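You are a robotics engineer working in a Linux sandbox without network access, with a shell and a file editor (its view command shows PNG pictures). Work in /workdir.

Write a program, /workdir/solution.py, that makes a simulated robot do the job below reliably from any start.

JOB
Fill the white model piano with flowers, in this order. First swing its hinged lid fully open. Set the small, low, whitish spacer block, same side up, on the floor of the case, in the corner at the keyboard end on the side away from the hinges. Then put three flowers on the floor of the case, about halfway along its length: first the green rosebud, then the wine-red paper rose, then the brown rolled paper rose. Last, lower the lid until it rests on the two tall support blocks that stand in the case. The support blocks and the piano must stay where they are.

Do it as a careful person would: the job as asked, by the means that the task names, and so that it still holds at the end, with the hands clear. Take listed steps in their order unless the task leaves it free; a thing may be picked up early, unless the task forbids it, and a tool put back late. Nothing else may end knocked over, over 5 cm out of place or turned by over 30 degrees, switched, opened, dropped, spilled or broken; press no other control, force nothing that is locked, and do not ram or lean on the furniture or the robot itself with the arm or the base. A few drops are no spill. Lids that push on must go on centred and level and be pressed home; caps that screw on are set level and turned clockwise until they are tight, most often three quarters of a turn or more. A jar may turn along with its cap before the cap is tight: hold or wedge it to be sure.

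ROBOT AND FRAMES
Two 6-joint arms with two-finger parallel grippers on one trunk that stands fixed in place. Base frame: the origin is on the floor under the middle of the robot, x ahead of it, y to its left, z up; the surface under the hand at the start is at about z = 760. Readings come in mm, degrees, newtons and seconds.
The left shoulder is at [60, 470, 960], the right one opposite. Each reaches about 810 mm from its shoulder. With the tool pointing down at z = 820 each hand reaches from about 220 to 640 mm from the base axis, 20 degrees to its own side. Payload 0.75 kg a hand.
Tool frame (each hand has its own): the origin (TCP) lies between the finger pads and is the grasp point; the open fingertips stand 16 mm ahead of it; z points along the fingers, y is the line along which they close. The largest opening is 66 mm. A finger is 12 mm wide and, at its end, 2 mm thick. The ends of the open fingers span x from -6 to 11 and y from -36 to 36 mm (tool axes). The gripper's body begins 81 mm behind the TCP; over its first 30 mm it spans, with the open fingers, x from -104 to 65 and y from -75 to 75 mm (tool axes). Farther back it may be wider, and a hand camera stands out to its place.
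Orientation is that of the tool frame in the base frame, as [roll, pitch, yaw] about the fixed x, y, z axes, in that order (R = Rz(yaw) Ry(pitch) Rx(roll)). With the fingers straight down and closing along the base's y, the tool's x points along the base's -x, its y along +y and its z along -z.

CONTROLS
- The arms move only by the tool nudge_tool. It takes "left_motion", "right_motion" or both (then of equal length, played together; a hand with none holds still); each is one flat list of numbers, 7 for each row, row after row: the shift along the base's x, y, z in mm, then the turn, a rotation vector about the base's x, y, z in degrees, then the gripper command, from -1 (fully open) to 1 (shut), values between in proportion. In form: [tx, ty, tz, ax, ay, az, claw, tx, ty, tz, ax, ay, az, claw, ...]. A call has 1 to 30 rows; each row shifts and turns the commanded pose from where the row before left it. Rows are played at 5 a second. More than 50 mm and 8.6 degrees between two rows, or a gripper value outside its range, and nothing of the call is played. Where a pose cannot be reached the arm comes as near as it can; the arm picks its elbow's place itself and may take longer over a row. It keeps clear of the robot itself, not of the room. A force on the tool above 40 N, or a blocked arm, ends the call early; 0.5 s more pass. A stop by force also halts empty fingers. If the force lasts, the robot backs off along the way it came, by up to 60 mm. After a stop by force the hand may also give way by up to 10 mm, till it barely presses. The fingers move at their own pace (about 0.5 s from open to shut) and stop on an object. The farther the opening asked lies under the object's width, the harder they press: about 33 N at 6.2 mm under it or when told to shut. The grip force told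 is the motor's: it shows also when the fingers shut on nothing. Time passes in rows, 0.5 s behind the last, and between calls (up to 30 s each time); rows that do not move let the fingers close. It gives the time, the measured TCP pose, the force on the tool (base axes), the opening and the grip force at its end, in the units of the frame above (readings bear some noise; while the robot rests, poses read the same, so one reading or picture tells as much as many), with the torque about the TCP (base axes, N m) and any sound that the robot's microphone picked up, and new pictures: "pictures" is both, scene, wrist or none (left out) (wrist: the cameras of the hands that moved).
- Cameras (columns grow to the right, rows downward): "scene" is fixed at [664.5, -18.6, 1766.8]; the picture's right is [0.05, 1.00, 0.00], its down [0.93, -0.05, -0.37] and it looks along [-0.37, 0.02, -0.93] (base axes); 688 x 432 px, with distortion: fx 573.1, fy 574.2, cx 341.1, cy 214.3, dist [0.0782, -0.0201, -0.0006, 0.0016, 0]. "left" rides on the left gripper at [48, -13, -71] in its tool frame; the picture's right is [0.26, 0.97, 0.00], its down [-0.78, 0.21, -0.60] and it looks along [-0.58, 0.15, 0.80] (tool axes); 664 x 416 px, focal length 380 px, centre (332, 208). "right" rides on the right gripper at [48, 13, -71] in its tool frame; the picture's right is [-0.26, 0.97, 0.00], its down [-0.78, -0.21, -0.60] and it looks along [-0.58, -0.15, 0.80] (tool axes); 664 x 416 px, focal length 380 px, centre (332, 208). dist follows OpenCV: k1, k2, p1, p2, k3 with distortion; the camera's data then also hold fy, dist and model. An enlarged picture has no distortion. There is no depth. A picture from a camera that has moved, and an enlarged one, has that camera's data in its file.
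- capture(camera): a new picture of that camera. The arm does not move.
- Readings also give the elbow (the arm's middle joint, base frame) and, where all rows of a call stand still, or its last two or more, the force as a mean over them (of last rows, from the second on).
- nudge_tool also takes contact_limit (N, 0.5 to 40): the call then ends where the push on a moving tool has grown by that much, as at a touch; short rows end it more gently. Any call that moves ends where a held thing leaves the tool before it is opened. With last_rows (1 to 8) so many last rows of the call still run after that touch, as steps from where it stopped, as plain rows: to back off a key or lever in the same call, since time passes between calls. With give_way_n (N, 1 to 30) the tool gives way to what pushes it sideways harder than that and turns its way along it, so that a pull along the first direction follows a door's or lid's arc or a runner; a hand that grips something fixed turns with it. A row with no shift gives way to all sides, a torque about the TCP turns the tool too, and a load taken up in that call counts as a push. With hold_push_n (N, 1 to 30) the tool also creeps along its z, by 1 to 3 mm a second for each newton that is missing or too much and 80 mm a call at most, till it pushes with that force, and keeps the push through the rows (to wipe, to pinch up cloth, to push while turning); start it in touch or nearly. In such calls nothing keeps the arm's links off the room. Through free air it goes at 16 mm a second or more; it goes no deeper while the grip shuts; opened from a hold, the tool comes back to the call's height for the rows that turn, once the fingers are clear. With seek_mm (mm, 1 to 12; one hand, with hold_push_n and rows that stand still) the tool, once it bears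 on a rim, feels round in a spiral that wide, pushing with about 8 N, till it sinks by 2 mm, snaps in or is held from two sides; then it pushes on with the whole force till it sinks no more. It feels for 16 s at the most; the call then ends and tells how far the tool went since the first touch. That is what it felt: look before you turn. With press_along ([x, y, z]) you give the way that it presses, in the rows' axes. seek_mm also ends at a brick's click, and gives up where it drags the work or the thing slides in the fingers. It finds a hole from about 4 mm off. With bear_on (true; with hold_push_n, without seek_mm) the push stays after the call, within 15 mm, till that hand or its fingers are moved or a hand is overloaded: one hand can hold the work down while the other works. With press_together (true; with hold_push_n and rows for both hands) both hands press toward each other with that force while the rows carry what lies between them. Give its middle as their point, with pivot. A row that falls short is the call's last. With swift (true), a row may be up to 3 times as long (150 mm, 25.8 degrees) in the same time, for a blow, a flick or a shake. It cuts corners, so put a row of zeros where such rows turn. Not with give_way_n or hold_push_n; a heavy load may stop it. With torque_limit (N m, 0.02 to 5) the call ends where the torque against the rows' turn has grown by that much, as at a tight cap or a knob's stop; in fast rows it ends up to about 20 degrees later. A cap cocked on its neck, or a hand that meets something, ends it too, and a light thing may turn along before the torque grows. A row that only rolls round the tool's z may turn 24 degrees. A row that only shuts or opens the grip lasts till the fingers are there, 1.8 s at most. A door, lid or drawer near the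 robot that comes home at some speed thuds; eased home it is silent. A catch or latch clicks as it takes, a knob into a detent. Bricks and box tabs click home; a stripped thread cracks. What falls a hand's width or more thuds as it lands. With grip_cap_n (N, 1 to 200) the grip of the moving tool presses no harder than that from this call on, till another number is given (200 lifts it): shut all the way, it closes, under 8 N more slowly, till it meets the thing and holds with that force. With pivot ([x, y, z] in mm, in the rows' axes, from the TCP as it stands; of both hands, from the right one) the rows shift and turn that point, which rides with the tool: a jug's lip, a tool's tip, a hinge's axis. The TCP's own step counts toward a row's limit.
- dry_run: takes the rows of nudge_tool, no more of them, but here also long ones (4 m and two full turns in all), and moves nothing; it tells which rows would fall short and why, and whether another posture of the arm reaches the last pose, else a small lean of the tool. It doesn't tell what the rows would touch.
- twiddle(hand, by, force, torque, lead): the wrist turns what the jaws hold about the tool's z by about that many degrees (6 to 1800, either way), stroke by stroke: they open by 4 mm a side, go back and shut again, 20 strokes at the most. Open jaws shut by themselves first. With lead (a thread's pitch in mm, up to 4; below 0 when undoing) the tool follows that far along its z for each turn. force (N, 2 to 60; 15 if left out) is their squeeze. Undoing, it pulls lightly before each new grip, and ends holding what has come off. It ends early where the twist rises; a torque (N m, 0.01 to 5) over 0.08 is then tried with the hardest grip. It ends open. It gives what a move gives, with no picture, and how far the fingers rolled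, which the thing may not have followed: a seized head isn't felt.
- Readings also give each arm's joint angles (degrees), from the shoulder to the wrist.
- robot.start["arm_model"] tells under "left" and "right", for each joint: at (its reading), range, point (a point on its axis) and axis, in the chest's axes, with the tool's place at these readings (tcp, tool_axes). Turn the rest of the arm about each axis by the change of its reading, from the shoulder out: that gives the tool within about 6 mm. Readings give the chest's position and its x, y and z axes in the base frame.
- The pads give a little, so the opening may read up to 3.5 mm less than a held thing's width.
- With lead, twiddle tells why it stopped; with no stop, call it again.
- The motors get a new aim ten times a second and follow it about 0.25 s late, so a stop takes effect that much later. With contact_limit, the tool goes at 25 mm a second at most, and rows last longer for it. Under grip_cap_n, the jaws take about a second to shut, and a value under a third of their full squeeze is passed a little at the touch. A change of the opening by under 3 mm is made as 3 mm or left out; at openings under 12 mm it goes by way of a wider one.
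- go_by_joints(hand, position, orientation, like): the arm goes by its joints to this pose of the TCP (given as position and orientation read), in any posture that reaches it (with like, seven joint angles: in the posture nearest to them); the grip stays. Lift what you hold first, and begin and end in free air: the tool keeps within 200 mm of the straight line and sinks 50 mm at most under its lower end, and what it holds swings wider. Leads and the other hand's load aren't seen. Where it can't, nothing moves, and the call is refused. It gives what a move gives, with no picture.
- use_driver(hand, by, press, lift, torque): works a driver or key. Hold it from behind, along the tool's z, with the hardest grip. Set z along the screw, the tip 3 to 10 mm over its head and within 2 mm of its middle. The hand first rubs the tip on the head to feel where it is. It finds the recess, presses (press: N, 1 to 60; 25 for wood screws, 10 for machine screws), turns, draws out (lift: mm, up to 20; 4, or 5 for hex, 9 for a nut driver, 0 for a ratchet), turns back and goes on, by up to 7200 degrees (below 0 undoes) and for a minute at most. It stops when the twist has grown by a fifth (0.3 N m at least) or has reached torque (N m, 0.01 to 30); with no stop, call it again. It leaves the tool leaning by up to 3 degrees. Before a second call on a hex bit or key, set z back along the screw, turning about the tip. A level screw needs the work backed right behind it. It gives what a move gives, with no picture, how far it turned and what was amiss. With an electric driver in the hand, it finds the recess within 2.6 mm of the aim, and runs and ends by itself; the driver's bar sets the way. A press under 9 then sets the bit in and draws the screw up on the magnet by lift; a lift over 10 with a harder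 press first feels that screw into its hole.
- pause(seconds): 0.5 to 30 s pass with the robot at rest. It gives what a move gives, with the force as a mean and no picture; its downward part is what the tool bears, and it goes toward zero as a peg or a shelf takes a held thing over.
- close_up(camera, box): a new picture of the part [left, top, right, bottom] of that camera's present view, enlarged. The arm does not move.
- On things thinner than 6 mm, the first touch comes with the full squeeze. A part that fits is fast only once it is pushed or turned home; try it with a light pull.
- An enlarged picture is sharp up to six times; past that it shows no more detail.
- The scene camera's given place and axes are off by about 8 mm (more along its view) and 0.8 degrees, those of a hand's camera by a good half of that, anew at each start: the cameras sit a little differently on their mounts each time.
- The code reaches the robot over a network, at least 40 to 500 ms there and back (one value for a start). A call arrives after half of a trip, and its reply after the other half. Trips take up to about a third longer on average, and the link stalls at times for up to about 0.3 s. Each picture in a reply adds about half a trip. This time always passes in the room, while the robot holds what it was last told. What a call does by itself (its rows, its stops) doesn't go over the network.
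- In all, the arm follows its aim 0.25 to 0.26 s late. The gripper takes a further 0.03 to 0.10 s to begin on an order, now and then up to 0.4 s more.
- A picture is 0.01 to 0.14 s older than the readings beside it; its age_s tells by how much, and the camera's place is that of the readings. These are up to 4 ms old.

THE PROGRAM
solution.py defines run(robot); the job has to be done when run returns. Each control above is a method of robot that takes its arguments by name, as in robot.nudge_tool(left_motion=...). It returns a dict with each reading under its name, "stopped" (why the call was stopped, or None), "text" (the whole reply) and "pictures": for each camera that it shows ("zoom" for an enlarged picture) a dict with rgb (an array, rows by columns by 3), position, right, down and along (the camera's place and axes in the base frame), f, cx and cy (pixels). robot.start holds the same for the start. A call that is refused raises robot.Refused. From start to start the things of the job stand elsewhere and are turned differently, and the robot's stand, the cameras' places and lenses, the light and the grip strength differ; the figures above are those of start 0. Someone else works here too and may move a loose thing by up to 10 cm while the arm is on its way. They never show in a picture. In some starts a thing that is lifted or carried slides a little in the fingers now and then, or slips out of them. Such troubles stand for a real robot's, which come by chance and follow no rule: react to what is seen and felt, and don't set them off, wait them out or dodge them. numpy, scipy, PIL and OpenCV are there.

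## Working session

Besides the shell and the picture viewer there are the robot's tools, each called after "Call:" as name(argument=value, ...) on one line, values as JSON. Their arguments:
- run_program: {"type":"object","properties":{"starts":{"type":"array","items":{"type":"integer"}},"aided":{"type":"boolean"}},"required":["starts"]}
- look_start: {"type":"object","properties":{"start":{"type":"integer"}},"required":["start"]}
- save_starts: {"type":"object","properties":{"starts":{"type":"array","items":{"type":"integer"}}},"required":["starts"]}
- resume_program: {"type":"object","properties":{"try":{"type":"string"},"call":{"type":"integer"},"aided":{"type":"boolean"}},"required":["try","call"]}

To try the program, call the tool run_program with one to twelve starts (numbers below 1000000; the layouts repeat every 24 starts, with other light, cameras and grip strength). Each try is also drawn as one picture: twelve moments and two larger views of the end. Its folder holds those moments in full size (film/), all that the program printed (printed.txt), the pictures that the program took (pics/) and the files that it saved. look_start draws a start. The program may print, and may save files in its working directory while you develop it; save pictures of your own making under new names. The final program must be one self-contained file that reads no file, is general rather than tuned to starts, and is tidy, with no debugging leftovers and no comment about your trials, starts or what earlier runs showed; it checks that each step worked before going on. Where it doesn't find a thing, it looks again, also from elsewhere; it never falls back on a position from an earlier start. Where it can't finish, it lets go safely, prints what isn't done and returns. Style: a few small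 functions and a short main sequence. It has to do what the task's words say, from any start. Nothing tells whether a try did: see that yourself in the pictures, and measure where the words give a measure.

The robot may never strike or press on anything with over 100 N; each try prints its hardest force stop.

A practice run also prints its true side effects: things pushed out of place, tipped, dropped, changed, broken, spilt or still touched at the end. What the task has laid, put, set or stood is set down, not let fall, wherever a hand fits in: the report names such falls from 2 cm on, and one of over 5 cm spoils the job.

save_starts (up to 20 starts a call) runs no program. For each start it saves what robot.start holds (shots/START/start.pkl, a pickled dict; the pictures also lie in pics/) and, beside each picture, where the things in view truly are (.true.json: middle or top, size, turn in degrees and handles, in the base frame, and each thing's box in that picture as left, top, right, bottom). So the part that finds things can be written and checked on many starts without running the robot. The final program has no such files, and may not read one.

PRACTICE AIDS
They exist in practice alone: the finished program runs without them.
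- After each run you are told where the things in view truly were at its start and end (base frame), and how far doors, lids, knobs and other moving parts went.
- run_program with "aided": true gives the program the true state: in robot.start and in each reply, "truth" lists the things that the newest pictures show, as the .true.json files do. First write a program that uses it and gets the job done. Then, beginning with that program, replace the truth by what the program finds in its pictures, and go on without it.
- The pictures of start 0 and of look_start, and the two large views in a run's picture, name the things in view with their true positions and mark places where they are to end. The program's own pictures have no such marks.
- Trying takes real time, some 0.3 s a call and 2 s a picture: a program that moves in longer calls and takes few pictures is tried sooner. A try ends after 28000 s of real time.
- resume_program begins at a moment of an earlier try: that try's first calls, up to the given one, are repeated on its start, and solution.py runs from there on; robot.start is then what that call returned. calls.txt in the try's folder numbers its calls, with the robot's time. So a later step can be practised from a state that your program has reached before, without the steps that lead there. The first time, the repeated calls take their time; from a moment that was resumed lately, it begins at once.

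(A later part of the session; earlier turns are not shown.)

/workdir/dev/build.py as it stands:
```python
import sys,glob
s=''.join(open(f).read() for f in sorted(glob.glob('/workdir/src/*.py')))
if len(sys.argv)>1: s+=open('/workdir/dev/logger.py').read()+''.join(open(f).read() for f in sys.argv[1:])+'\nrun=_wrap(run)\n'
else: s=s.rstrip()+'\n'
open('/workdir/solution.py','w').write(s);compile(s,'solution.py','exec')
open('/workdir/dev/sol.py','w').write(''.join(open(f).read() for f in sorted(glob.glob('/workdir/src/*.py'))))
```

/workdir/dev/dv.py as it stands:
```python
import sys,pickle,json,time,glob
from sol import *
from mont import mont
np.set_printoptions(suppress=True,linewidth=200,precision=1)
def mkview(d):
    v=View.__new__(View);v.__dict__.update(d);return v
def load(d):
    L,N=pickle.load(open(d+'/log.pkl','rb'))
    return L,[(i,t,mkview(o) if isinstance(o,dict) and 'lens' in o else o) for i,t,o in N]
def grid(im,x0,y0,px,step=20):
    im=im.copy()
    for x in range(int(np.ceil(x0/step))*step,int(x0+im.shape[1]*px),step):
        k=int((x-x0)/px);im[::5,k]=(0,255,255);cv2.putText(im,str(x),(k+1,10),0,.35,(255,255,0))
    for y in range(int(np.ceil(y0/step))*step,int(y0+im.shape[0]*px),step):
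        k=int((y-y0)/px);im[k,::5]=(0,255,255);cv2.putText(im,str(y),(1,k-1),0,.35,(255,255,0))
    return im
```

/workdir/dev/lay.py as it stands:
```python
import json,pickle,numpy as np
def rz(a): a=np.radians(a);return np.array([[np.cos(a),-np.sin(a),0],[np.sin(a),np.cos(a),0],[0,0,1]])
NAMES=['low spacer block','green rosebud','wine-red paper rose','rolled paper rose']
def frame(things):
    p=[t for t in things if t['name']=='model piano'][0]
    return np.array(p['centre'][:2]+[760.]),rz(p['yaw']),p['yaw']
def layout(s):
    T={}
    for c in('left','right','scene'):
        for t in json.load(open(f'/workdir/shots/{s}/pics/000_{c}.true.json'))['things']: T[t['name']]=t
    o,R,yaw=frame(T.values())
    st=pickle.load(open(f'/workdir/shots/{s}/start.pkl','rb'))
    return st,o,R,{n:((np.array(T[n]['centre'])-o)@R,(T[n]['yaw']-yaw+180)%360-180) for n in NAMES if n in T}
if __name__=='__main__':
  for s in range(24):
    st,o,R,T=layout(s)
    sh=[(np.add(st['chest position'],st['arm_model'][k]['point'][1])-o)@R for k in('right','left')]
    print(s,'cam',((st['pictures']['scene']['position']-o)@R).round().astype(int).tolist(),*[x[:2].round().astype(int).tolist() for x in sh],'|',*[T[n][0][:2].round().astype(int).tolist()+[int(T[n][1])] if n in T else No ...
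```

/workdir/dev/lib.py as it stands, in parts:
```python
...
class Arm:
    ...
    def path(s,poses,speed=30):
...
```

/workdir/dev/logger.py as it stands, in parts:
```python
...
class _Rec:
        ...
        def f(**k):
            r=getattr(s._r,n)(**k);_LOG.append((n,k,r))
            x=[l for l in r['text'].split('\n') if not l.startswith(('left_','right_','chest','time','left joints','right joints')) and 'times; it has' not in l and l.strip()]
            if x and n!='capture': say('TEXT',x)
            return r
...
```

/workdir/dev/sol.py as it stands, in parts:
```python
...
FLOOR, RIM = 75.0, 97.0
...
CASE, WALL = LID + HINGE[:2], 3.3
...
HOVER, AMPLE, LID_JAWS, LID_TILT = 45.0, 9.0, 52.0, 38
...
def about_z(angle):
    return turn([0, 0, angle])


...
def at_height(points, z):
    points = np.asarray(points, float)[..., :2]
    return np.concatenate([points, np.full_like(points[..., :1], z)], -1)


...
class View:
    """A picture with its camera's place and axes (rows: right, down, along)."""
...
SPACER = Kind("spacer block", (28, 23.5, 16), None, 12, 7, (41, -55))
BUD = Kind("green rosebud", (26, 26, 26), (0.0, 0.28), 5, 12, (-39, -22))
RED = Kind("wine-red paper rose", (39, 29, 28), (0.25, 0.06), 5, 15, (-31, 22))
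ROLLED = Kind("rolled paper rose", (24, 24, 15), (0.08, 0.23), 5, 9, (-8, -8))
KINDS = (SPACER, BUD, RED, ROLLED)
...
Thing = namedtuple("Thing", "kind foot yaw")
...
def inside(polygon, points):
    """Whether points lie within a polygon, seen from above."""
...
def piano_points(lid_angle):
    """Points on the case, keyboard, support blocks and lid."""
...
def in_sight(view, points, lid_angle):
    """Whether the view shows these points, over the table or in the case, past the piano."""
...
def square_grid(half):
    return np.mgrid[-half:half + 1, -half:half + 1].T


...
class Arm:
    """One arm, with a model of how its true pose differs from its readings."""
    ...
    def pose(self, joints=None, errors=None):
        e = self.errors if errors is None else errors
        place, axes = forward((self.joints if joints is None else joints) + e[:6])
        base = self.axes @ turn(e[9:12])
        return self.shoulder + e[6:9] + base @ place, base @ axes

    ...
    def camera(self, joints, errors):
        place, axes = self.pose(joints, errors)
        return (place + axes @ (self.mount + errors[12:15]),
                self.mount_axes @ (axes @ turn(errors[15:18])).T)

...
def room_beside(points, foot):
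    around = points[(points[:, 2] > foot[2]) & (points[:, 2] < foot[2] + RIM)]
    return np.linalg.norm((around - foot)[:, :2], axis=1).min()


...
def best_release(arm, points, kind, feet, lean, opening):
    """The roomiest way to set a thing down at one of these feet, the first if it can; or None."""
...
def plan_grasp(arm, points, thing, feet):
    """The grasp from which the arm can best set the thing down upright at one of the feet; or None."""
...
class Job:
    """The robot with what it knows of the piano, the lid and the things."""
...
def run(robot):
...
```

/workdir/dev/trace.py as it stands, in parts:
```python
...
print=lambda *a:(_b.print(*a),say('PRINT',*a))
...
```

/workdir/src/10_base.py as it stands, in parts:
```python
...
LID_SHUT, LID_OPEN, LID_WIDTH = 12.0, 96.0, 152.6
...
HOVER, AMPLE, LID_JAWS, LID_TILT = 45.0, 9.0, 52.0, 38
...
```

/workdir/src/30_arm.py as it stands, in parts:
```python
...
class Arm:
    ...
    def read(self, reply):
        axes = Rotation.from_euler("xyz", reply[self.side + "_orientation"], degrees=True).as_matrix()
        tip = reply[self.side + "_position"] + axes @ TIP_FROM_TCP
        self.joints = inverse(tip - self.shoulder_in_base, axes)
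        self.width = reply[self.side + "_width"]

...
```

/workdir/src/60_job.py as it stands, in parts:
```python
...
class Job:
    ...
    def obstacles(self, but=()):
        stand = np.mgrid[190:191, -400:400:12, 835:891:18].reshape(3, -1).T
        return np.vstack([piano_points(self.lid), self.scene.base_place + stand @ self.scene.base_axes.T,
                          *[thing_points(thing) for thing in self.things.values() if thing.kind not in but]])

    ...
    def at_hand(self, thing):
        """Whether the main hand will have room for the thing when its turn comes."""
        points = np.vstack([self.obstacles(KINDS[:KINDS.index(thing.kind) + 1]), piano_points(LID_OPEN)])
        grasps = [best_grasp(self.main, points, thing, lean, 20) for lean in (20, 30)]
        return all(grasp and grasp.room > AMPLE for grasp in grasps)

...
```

Call:
run_program(starts=[1,2], aided=true)

```text
start 1: the program crashed; ended at 4 s after 1 calls; force stops 0; side effects: none; picture: runs/013_start1/film.png
truly, at the start (base frame, mm): piano lid middle [534.0, -104.0, 873.0], turned to 11.9 degrees (shut 12.0, open 96.0); low spacer block middle [432.0, -233.0, 768.0], turned 16.0 degrees; piano case front corner top [450.0, -103.0, 835.0], turned -135.0 degrees; green rosebud middle [351.0, -114.0, 773.0], turned -149.0 degrees; piano case top [549.0, -92.0, 835.0], turned -135.0 degrees; wine-red paper rose middle [394.0, -192.0, 774.0], turned -26.0 degrees; rolled paper rose middle [556.0, 18.0, 768.0], turned -3.0 degrees; tall support block middle [480.0, -73.0, 853.0], turned -135.0 degrees; tall support block middle [566.0, -159.0, 853.0], turned -135.0 degrees; model piano middle [523.0, -113.0, 808.0], turned -135.0 degrees
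truly, at the end (base frame, mm): piano lid middle [534.0, -104.0, 873.0], turned to 11.9 degrees (shut 12.0, open 96.0); low spacer block middle [432.0, -233.0, 768.0], turned 16.0 degrees; green rosebud middle [351.0, -114.0, 773.0], turned -149.0 degrees; piano case top [549.0, -92.0, 835.0], turned -135.0 degrees; wine-red paper rose middle [394.0, -192.0, 774.0], turned -26.0 degrees; rolled paper rose middle [556.0, 18.0, 768.0], turned -3.0 degrees; tall support block middle [480.0, -73.0, 853.0], turned -135.0 degrees; sanding block middle [566.0, -396.0, 775.0], turned -45.0 degrees; model piano middle [523.0, -113.0, 808.0], turned -135.0 degrees; piece of cream muslin middle [484.0, -757.0, 860.0], its own corners [[508.0, -635.0, 861.0], [364.0, -769.0, 861.0], [457.0, -873.0, 861.0], [601.0, -738.0, 861.0]], 100% lying open
truly, parts that move: piano lid turns from 12 (shut) to 96 (open) degrees: 11.9 at the start, 11.9 to 11.9 on the way, 11.9 at the end
Traceback (most recent call last):
  File "solution.py", line 1275, in run
    try: fn(_Rec(robot))
         ~~^^^^^^^^^^^^^
  File "solution.py", line 1235, in run
    while steps and job.attempt(steps[0][1]):
                    ~~~~~~~~~~~^^^^^^^^^^^^^
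  File "solution.py", line 1210, in attempt
    action()
    ~~~~~~^^
  File "solution.py", line 1301, in g
    t=_time.process_time();r=f(*a,**k)
                             ~^^^^^^^^
  File "solution.py", line 970, in survey
    arm.follow(swing(arm.joints, arm.rest))
    ~~~~~~~~~~^^^^^^^^^^^^^^^^^^^^^^^^^^^^^
  File "solution.py", line 1270, in _f
    finally: say('  move',s.side,len(path),'to',s.pose(path[-1])[0],'err',s.pose()[0]-s.pose(path[-1])[0],'q',np.degrees(s.joints).round(),'F',_LOG[-1][2].get(s.side+'_ft_force'),'w',s.width,'slack',np.degrees(s.slack[:3]).round(2).tolist())
                                                                                                                                                                                                                  ^^^^^^^
AttributeError: 'Arm' object has no attribute 'slack'

start 2: the program crashed; ended at 3 s after 1 calls; force stops 0; side effects: none; picture: runs/013_start2/film.png
truly, at the start (base frame, mm): piano lid middle [534.0, -33.0, 873.0], turned to 11.9 degrees (shut 12.0, open 96.0); low spacer block middle [458.0, -163.0, 768.0], turned 74.0 degrees; green rosebud middle [346.0, -49.0, 773.0], turned -7.0 degrees; piano case top [549.0, -22.0, 835.0], turned -135.0 degrees; wine-red paper rose middle [396.0, -106.0, 774.0], turned -152.0 degrees; rolled paper rose middle [576.0, 148.0, 768.0], turned -128.0 degrees; tall support block middle [480.0, -3.0, 853.0], turned -135.0 degrees; tall support block middle [566.0, -88.0, 853.0], turned -135.0 degrees; model piano middle [523.0, -42.0, 808.0], turned -135.0 degrees
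truly, at the end (base frame, mm): piano lid middle [534.0, -33.0, 873.0], turned to 11.9 degrees (shut 12.0, open 96.0); low spacer block middle [458.0, -163.0, 768.0], turned 74.0 degrees; green rosebud middle [346.0, -49.0, 773.0], turned -7.0 degrees; piano case top [549.0, -22.0, 835.0], turned -135.0 degrees; wine-red paper rose middle [396.0, -106.0, 774.0], turned -152.0 degrees; rolled paper rose middle [576.0, 148.0, 768.0], turned -128.0 degrees; tall support block middle [480.0, -3.0, 853.0], turned -135.0 degrees; piece of cream muslin middle [484.0, -686.0, 860.0], its own corners [[508.0, -564.0, 861.0], [364.0, -699.0, 861.0], [457.0, -802.0, 861.0], [601.0, -668.0, 861.0]], 100% lying open; model piano middle [523.0, -42.0, 808.0], turned -135.0 degrees; sanding block middle [566.0, -325.0, 775.0], turned -45.0 degrees
truly, parts that move: piano lid turns from 12 (shut) to 96 (open) degrees: 11.9 at the start, 11.9 to 11.9 on the way, 11.9 at the end
Traceback (most recent call last):
  File "solution.py", line 1275, in run
    try: fn(_Rec(robot))
         ~~^^^^^^^^^^^^^
  File "solution.py", line 1235, in run
    while steps and job.attempt(steps[0][1]):
                    ~~~~~~~~~~~^^^^^^^^^^^^^
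  File "solution.py", line 1210, in attempt
    action()
    ~~~~~~^^
  File "solution.py", line 1301, in g
    t=_time.process_time();r=f(*a,**k)
                             ~^^^^^^^^
  File "solution.py", line 970, in survey
    arm.follow(swing(arm.joints, arm.rest))
    ~~~~~~~~~~^^^^^^^^^^^^^^^^^^^^^^^^^^^^^
  File "solution.py", line 1270, in _f
    finally: say('  move',s.side,len(path),'to',s.pose(path[-1])[0],'err',s.pose()[0]-s.pose(path[-1])[0],'q',np.degrees(s.joints).round(),'F',_LOG[-1][2].get(s.side+'_ft_force'),'w',s.width,'slack',np.degrees(s.slack[:3]).round(2).tolist())
                                                                                                                                                                                                                  ^^^^^^^
AttributeError: 'Arm' object has no attribute 'slack'
```

```bash
cd /workdir; for d in runs/013*; do grep -v '  move\|  look' $d/out.txt | sed 's/  */ /g' | cut -c1-170; done
```

```text
[1] Traceback (most recent call last):
 File "solution.py", line 1275, in run
 try: fn(_Rec(robot))
 ~~^^^^^^^^^^^^^
 File "solution.py", line 1235, in run
 while steps and job.attempt(steps[0][1]):
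 ~~~~~~~~~~~^^^^^^^^^^^^^
 File "solution.py", line 1210, in attempt
 action()
 ~~~~~~^^
 File "solution.py", line 1301, in g
 t=_time.process_time();r=f(*a,**k)
 ~^^^^^^^^
 File "solution.py", line 970, in survey
 arm.follow(swing(arm.joints, arm.rest))
 ~~~~~~~~~~^^^^^^^^^^^^^^^^^^^^^^^^^^^^^
 File "solution.py", line 1270, in _f
 ^^^^^^^
AttributeError: 'Arm' object has no attribute 'slack'

[1] real 2 cpu 1
[1] Traceback (most recent call last):
 File "solution.py", line 1275, in run
 try: fn(_Rec(robot))
 ~~^^^^^^^^^^^^^
 File "solution.py", line 1235, in run
 while steps and job.attempt(steps[0][1]):
 ~~~~~~~~~~~^^^^^^^^^^^^^
 File "solution.py", line 1210, in attempt
 action()
 ~~~~~~^^
 File "solution.py", line 1301, in g
 t=_time.process_time();r=f(*a,**k)
 ~^^^^^^^^
 File "solution.py", line 970, in survey
 arm.follow(swing(arm.joints, arm.rest))
 ~~~~~~~~~~^^^^^^^^^^^^^^^^^^^^^^^^^^^^^
 File "solution.py", line 1270, in _f
 ^^^^^^^
AttributeError: 'Arm' object has no attribute 'slack'

[1] real 2 cpu 1
```

```bash
cd /workdir && sed -i "s/,'slack',np.degrees(s.slack\[:3\]).round(2).tolist())/)/" dev/logger.py && python3 dev/build.py dev/trace.py && wc -l src/* && cat > dev/mock.py <<'E'
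"""kinematic mock: tests the planning on all layouts (no pictures)"""
import sol,sys,traceback
from dv import *
from lay import layout,NAMES
from types import SimpleNamespace as NS
class Rob:
    class Refused(Exception): pass
def go(s,seed=None,verbose=False,fixed=None):
    st,o,R,T=layout(s);rob=Rob();rob.start=st;out=[];rows=[0]
    W={k:Thing(k,at_height(T[n][0],0),T[n][1]+(90 if k is RED else 0)) for k,n in zip(KINDS,NAMES)}
    edge=(np.array([488,-78,760.])-o)@R+[237,-177,0]
    if seed is not None:
        rng=np.random.default_rng(seed);k=KINDS[rng.integers(4)]
        while 1:
            a=rng.uniform(0,7);f=W[k].foot+rng.uniform(30,100)*np.array([np.cos(a),np.sin(a),0])
            if f[0]<edge[0]-15 and f[1]>edge[1]+12 and not inside(CASE,f) and room_beside(piano_points(12),f)>25 and all(np.linalg.norm(f-t.foot)>40 for t in W.values() if t.kind is not k): break
        W[k]=Thing(k,f,rng.uniform(0,360));out.append(f'MOVED {k.name[:5]} {f[:2].round()}')
    if fixed: W.update(fixed)
    whole=View(st['pictures']['scene']);whole.place,whole.axes=(whole.place-o)@R,whole.axes@R
    top=NS(holds=lambda p:(p[...,0]<edge[0])&(p[...,1]>edge[1]),bare_round=lambda p:np.minimum(edge[0]-p[...,0],p[...,1]-edge[1]))
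    sol.Scene=lambda r:NS(base_place=-o@R,base_axes=R.T,level=lambda v:0,tiles=[],top=top,whole=whole,look_at=lambda *a:whole)
    def follow(a,path): a.joints=path[-1];rows[0]+=len(path)+7;a.width=a.opening or a.width
    def grip(a,op,f=0):
        a.opening=a.width=op;p=a.pose()[0]
        if op==0:
            k=min(W,key=lambda k:np.linalg.norm(W[k].foot-p));a.width={SPACER:23,BUD:21,RED:21,ROLLED:23}[k];a.held=k
            if k is SPACER and abs(a.pose()[1][:,1]@about_z(np.radians(W[k].yaw))[:,0])>.7: a.width=27.5
        elif getattr(a,'held',0): W[a.held]=Thing(a.held,at_height(p,FLOOR*(p[2]>50)),np.degrees(np.arctan2(*a.pose()[1][1::-1,0])));a.held=None
    Arm.follow,Arm.grip=follow,grip
    Arm.look=lambda a:(a.sightings.append(0),NS(place=a.camera(a.joints,a.errors)[0]))[1];Arm.learn=lambda a,*x:a.sightings.append(0);Arm.find_mount=lambda *a:True
    Job.match=lambda j,v,k,f:(1.,W[k]) if np.abs(W[k].foot-f).max()<40 else (0.,None)
    sol.lid_angle_in=lambda v,e:e
    sol.print=lambda *a:out.append('!!'+' '.join(map(str,a)))
    def pg(*a):
        r=plan_grasp(*a)
        if sys._getframe(1).f_code.co_name=='close_in' and r: out.append(f'{a[2].kind.name[0]}{r.lean:3d} {r.room:2.0f}')
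        return r
    def br(*a):
        r=best_release(*a)
        if sys._getframe(1).f_code.co_name=='set_down' and r: out.append(f'>{r.room:2.0f}'+('' if r.foot[2] else str(r.foot[:2].astype(int)))+' |')
        return r
    sol.plan_grasp,sol.best_release=pg,br
    t=time.time()
    try: sol.run(rob)
    except Exception: out.append(traceback.format_exc()[-600:])
    if verbose or any(x.startswith('!!') or 'Error' in x for x in out): print(s,seed,*dict.fromkeys(out) if not verbose else out,rows[0]//5,'s cpu',round(time.time()-t),flush=True)
if __name__=='__main__':
    for s in eval(sys.argv[1]): go(s%24,s if s>23 else None,s<24 or len(sys.argv)>2)
E
cat >> src/40_plan.py <<'E'
def way_round(start, end):
    """Stops that keep a load over the table, not over the piano, for as long as can be."""
    if start[2] > FLOOR:
        return []
    if end[2] > FLOOR:
        return [np.array([110, 0 if end[0] < 20 else end[1], end[2] + HOVER])]
    return [np.array([x, -150, end[2] + 20]) for x in (-135, -50, 35, 115) if start[0] - 30 < x < end[0] - 30]


E
python3 dev/build.py dev/trace.py; cd dev; export OMP_NUM_THREADS=1 OPENBLAS_NUM_THREADS=1; (python3 mock.py 'range(12)' >/tmp/a1 2>&1 & python3 mock.py 'range(12,24)' >/tmp/a2 2>&1; wait; cat /tmp/a1 /tmp/a2 | cut -c1-400 | head -60)
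```

```text
  376 src/10_base.py
   65 src/20_room.py
  113 src/25_sight.py
  215 src/30_arm.py
  136 src/40_plan.py
  336 src/60_job.py
 1241 total
0 None r-15 18 > 9[  90 -140] | ^^^^^^^^^^^^^^^^^^^^
  File "/workdir/dev/sol.py", line 941, in travel
    arm.follow(plan_route(arm, self.obstacles(arm.load or ()), goal))
                               ~~~~~~~~~~~~~~^^^^^^^^^^^^^^^^
  File "/workdir/dev/sol.py", line 934, in obstacles
    *[thing_points(thing) for thing in self.things.values() if thing.kind not in but]])
                                                               ^^^^^^^^^^^^^^^^^^^^^
ValueError: setting an array element with a sequence. The requested array has an inhomogeneous shape after 1 dimensions. The detected shape was (6,) + inhomogeneous part.
 23 s cpu 1
1 None r 40  6 > 9[  10 -165] | ^^^^^^^^^^^^^^^^^^^^
  File "/workdir/dev/sol.py", line 941, in travel
    arm.follow(plan_route(arm, self.obstacles(arm.load or ()), goal))
                               ~~~~~~~~~~~~~~^^^^^^^^^^^^^^^^
  File "/workdir/dev/sol.py", line 934, in obstacles
    *[thing_points(thing) for thing in self.things.values() if thing.kind not in but]])
                                                               ^^^^^^^^^^^^^^^^^^^^^
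ValueError: setting an array element with a sequence. The requested array has an inhomogeneous shape after 1 dimensions. The detected shape was (6,) + inhomogeneous part.
 23 s cpu 1
2 None r-15 18 > 9[180 -95] | ^^^^^^^^^^^^^^^^^^^^
  File "/workdir/dev/sol.py", line 941, in travel
    arm.follow(plan_route(arm, self.obstacles(arm.load or ()), goal))
                               ~~~~~~~~~~~~~~^^^^^^^^^^^^^^^^
  File "/workdir/dev/sol.py", line 934, in obstacles
    *[thing_points(thing) for thing in self.things.values() if thing.kind not in but]])
                                                               ^^^^^^^^^^^^^^^^^^^^^
ValueError: setting an array element with a sequence. The requested array has an inhomogeneous shape after 1 dimensions. The detected shape was (6,) + inhomogeneous part.
 26 s cpu 1
3 None r 25 18 > 9[190 -85] | ^^^^^^^^^^^^^^^^^^^^
  File "/workdir/dev/sol.py", line 941, in travel
    arm.follow(plan_route(arm, self.obstacles(arm.load or ()), goal))
                               ~~~~~~~~~~~~~~^^^^^^^^^^^^^^^^
  File "/workdir/dev/sol.py", line 934, in obstacles
    *[thing_points(thing) for thing in self.things.values() if thing.kind not in but]])
                                                               ^^^^^^^^^^^^^^^^^^^^^
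ValueError: setting an array element with a sequence. The requested array has an inhomogeneous shape after 1 dimensions. The detected shape was (6,) + inhomogeneous part.
 22 s cpu 1
4 None r-15 18 > 9[  90 -140] | ^^^^^^^^^^^^^^^^^^^^
  File "/workdir/dev/sol.py", line 941, in travel
    arm.follow(plan_route(arm, self.obstacles(arm.load or ()), goal))
                               ~~~~~~~~~~~~~~^^^^^^^^^^^^^^^^
  File "/workdir/dev/sol.py", line 934, in obstacles
    *[thing_points(thing) for thing in self.things.values() if thing.kind not in but]])
                                                               ^^^^^^^^^^^^^^^^^^^^^
ValueError: setting an array element with a sequence. The requested array has an inhomogeneous shape after 1 dimensions. The detected shape was (6,) + inhomogeneous part.
 26 s cpu 1
5 None r 35 18 > 3[140 -55] | ^^^^^^^^^^^^^^^^^^^^
  File "/workdir/dev/sol.py", line 941, in travel
    arm.follow(plan_route(arm, self.obstacles(arm.load or ()), goal))
                               ~~~~~~~~~~~~~~^^^^^^^^^^^^^^^^
  File "/workdir/dev/sol.py", line 934, in obstacles
    *[thing_points(thing) for thing in self.things.values() if thing.kind not in but]])
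                                                               ^^^^^^^^^^^^^^^^^^^^^
ValueError: setting an array element with a sequence. The requested array has an inhomogeneous shape after 1 dimensions. The detected shape was (6,) + inhomogeneous part.
 24 s cpu 1
6 None r-20 18 > 9[  90 -140] | ^^^^^^^^^^^^^^^^^^^^
  File "/workdir/dev/sol.py", line 941, in travel
    arm.follow(plan_route(arm, self.obstacles(arm.load or ()), goal))
                               ~~~~~~~~~~~~~~^^^^^^^^^^^^^^^^
  File "/workdir/dev/sol.py", line 934, in obstacles
    *[thing_points(thing) for thing in self.things.values() if thing.kind not in but]])
```

```bash
cd /workdir && python3 - <<'E'
p='/workdir/src/60_job.py';s=open(p).read()
s=s.replace("self.obstacles(arm.load or ())","self.obstacles([arm.load.kind] if arm.load else ())")
s=s.replace('''        """Whether the main hand will have room for the thing when its turn comes."""''','''        """Whether the scene camera will show the thing, and the main hand have room for it."""''')
s=s.replace('''for lean in (20, 30)]
        return all(grasp and grasp.room > AMPLE for grasp in grasps)''','''for lean in (25, -25)]
        return (any(grasp and grasp.room > 1.5 * AMPLE for grasp in grasps)
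                and in_sight(self.scene.whole, thing.foot + at_height(12 * square_grid(1), 8), LID_SHUT).all())''')
open(p,'w').write(s)
E
cat > dev/m2.sh <<'E'
cd /workdir; python3 dev/build.py dev/trace.py; cd dev; export OMP_NUM_THREADS=1 OPENBLAS_NUM_THREADS=1
python3 mock.py "list($1)[::2]" $2 >/tmp/a1 2>&1 & python3 mock.py "list($1)[1::2]" $2 >/tmp/a2 2>&1; wait
if grep -q Error /tmp/a1 /tmp/a2; then grep -h -m1 -B7 Error /tmp/a1 /tmp/a2 | cut -c1-200 | head -9; else cat /tmp/a1 /tmp/a2 | sort -n | cut -c1-330 | head -40; fi
E
bash dev/m2.sh 'range(24)'
```

```text
0 None r-15 18 > 9[  20 -150] | s -5  9 > 3 | g-35 16 > 9 | w 30 18 > 7 | r-25 18 > 7 | 256 s cpu 7
1 None r 40  6 > 9[  10 -150] | s  0 18 > 3 | g-20 17 > 5 | w 30 18 > 7 | r-25 18 > 7 | 250 s cpu 6
2 None r-15 18 > 9[  60 -150] | s 10 18 > 3 | g 35 18 > 6 | w 35 18 > 0 | r 30 18 > 3 | 244 s cpu 5
3 None r-20 18 > 9[  20 -150] | s  5 14 > 4 | g-25 11 > 6 | w 30 18 > 7 | r-25 18 > 7 | 247 s cpu 6
4 None r-15 18 > 9[ 100 -140] | s -5 11 > 4 | g-25 18 > 6 | w 30 18 > 7 | r 20 18 > 9 | 242 s cpu 7
5 None r-15 18 > 9[  50 -150] | s 10  9 > 3 | g-35 18 > 8 | w 40 15 > 2 | r 25 15 > 7 | 254 s cpu 5
6 None r-20 18 > 9[  20 -150] | s -5 16 > 4 | g-20 18 > 5 | w 30 18 > 7 | r-25 18 > 7 | 241 s cpu 5
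7 None r-15 17 > 9[  10 -150] | s -5 18 > 4 | g-25 12 > 6 | w 30 18 > 7 | r-30 14 > 7 | 249 s cpu 6
8 None r-15 18 > 9[  30 -150] | s -5 18 > 4 | g 30 16 > 5 | w 30 18 > 7 | r 25 18 > 8 | 244 s cpu 6
9 None r-15 18 > 9[  30 -150] | s 10 12 > 3 | g 30 18 > 5 | w 30 18 > 7 | r 25 18 > 8 | 234 s cpu 6
10 None r-15 18 > 9[  20 -150] | s 10 17 > 3 | g-35 17 > 9 | w 30 18 > 7 | r-25 18 > 7 | 246 s cpu 6
11 None r-15 18 > 9[  30 -150] | s 10  9 > 3 | g-20 10 > 5 | w 30 18 > 7 | r 25 18 > 8 | 243 s cpu 6
12 None r 45 10 > 9[  10 -150] | s 20 18 > 1 | g 30 12 > 5 | w 30 18 > 7 | r-30 14 > 7 | 239 s cpu 5
13 None r-15 18 > 9[  10 -150] | s  0 16 > 3 | g 30 18 > 5 | w 30 18 > 7 | r-30 14 > 7 | 251 s cpu 5
14 None r 20 18 > 9[ 140 -105] | s -5 15 > 3 | g-35 15 > 9 | w 30 18 > 7 | r 20 18 > 9 | 243 s cpu 8
15 None r-15 17 > 9[  10 -150] | s 20  6 >-0 | g-25  4 > 6 | w 30 18 > 7 | r-30 14 > 7 | 254 s cpu 6
16 None r-15 18 > 9[  20 -150] | s  5  4 > 3 | g-20 17 > 5 | w 30 18 > 7 | r-25 18 > 7 | 247 s cpu 6
17 None r-20 17 > 9[  20 -150] | s -5 14 > 3 | g 35 18 > 6 | w 30 18 > 7 | r-25 18 > 7 | 251 s cpu 6
18 None r-15 18 > 9[  20 -150] | s 10  7 > 3 | g-25 16 > 6 | w 30 18 > 7 | r-25 18 > 7 | 256 s cpu 6
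19 None r 30 18 > 9[ 100 -130] | s 10 18 > 3 | g-35  8 > 9 | w 30 18 > 7 | r 20 18 > 9 | 238 s cpu 6
20 None r-15 18 > 9[  10 -150] | s  0 18 > 3 | g-35 17 > 9 | w 30 18 > 7 | r-30 14 > 7 | 238 s cpu 6
21 None r-35 18 > 0[150 -50] | s -5  9 > 4 | g-25 16 > 6 | !!Trouble: the right arm has no clear way > 9[  70 -150] | g-25 16 > 6 | !!Trouble: the right arm has no clear way > 9[  70 -150] | g-25 16 > 6 | !!Trouble: the right arm has no clear way > 9[  70 -150] | g-25 16 > 6 | !!Trouble: the right arm has no clear way > 9[  70 -
22 None r-15 18 > 9[  10 -200] | s -5 17 > 3 | g-25 18 > 6 | w-20 18 > 5 | r-25 18 > 8 | 249 s cpu 6
23 None r-25 18 > 9[  20 -150] | s 10 18 > 3 | g-30 13 > 8 | w 30 18 > 7 | r-25 18 > 7 | 253 s cpu 5
```

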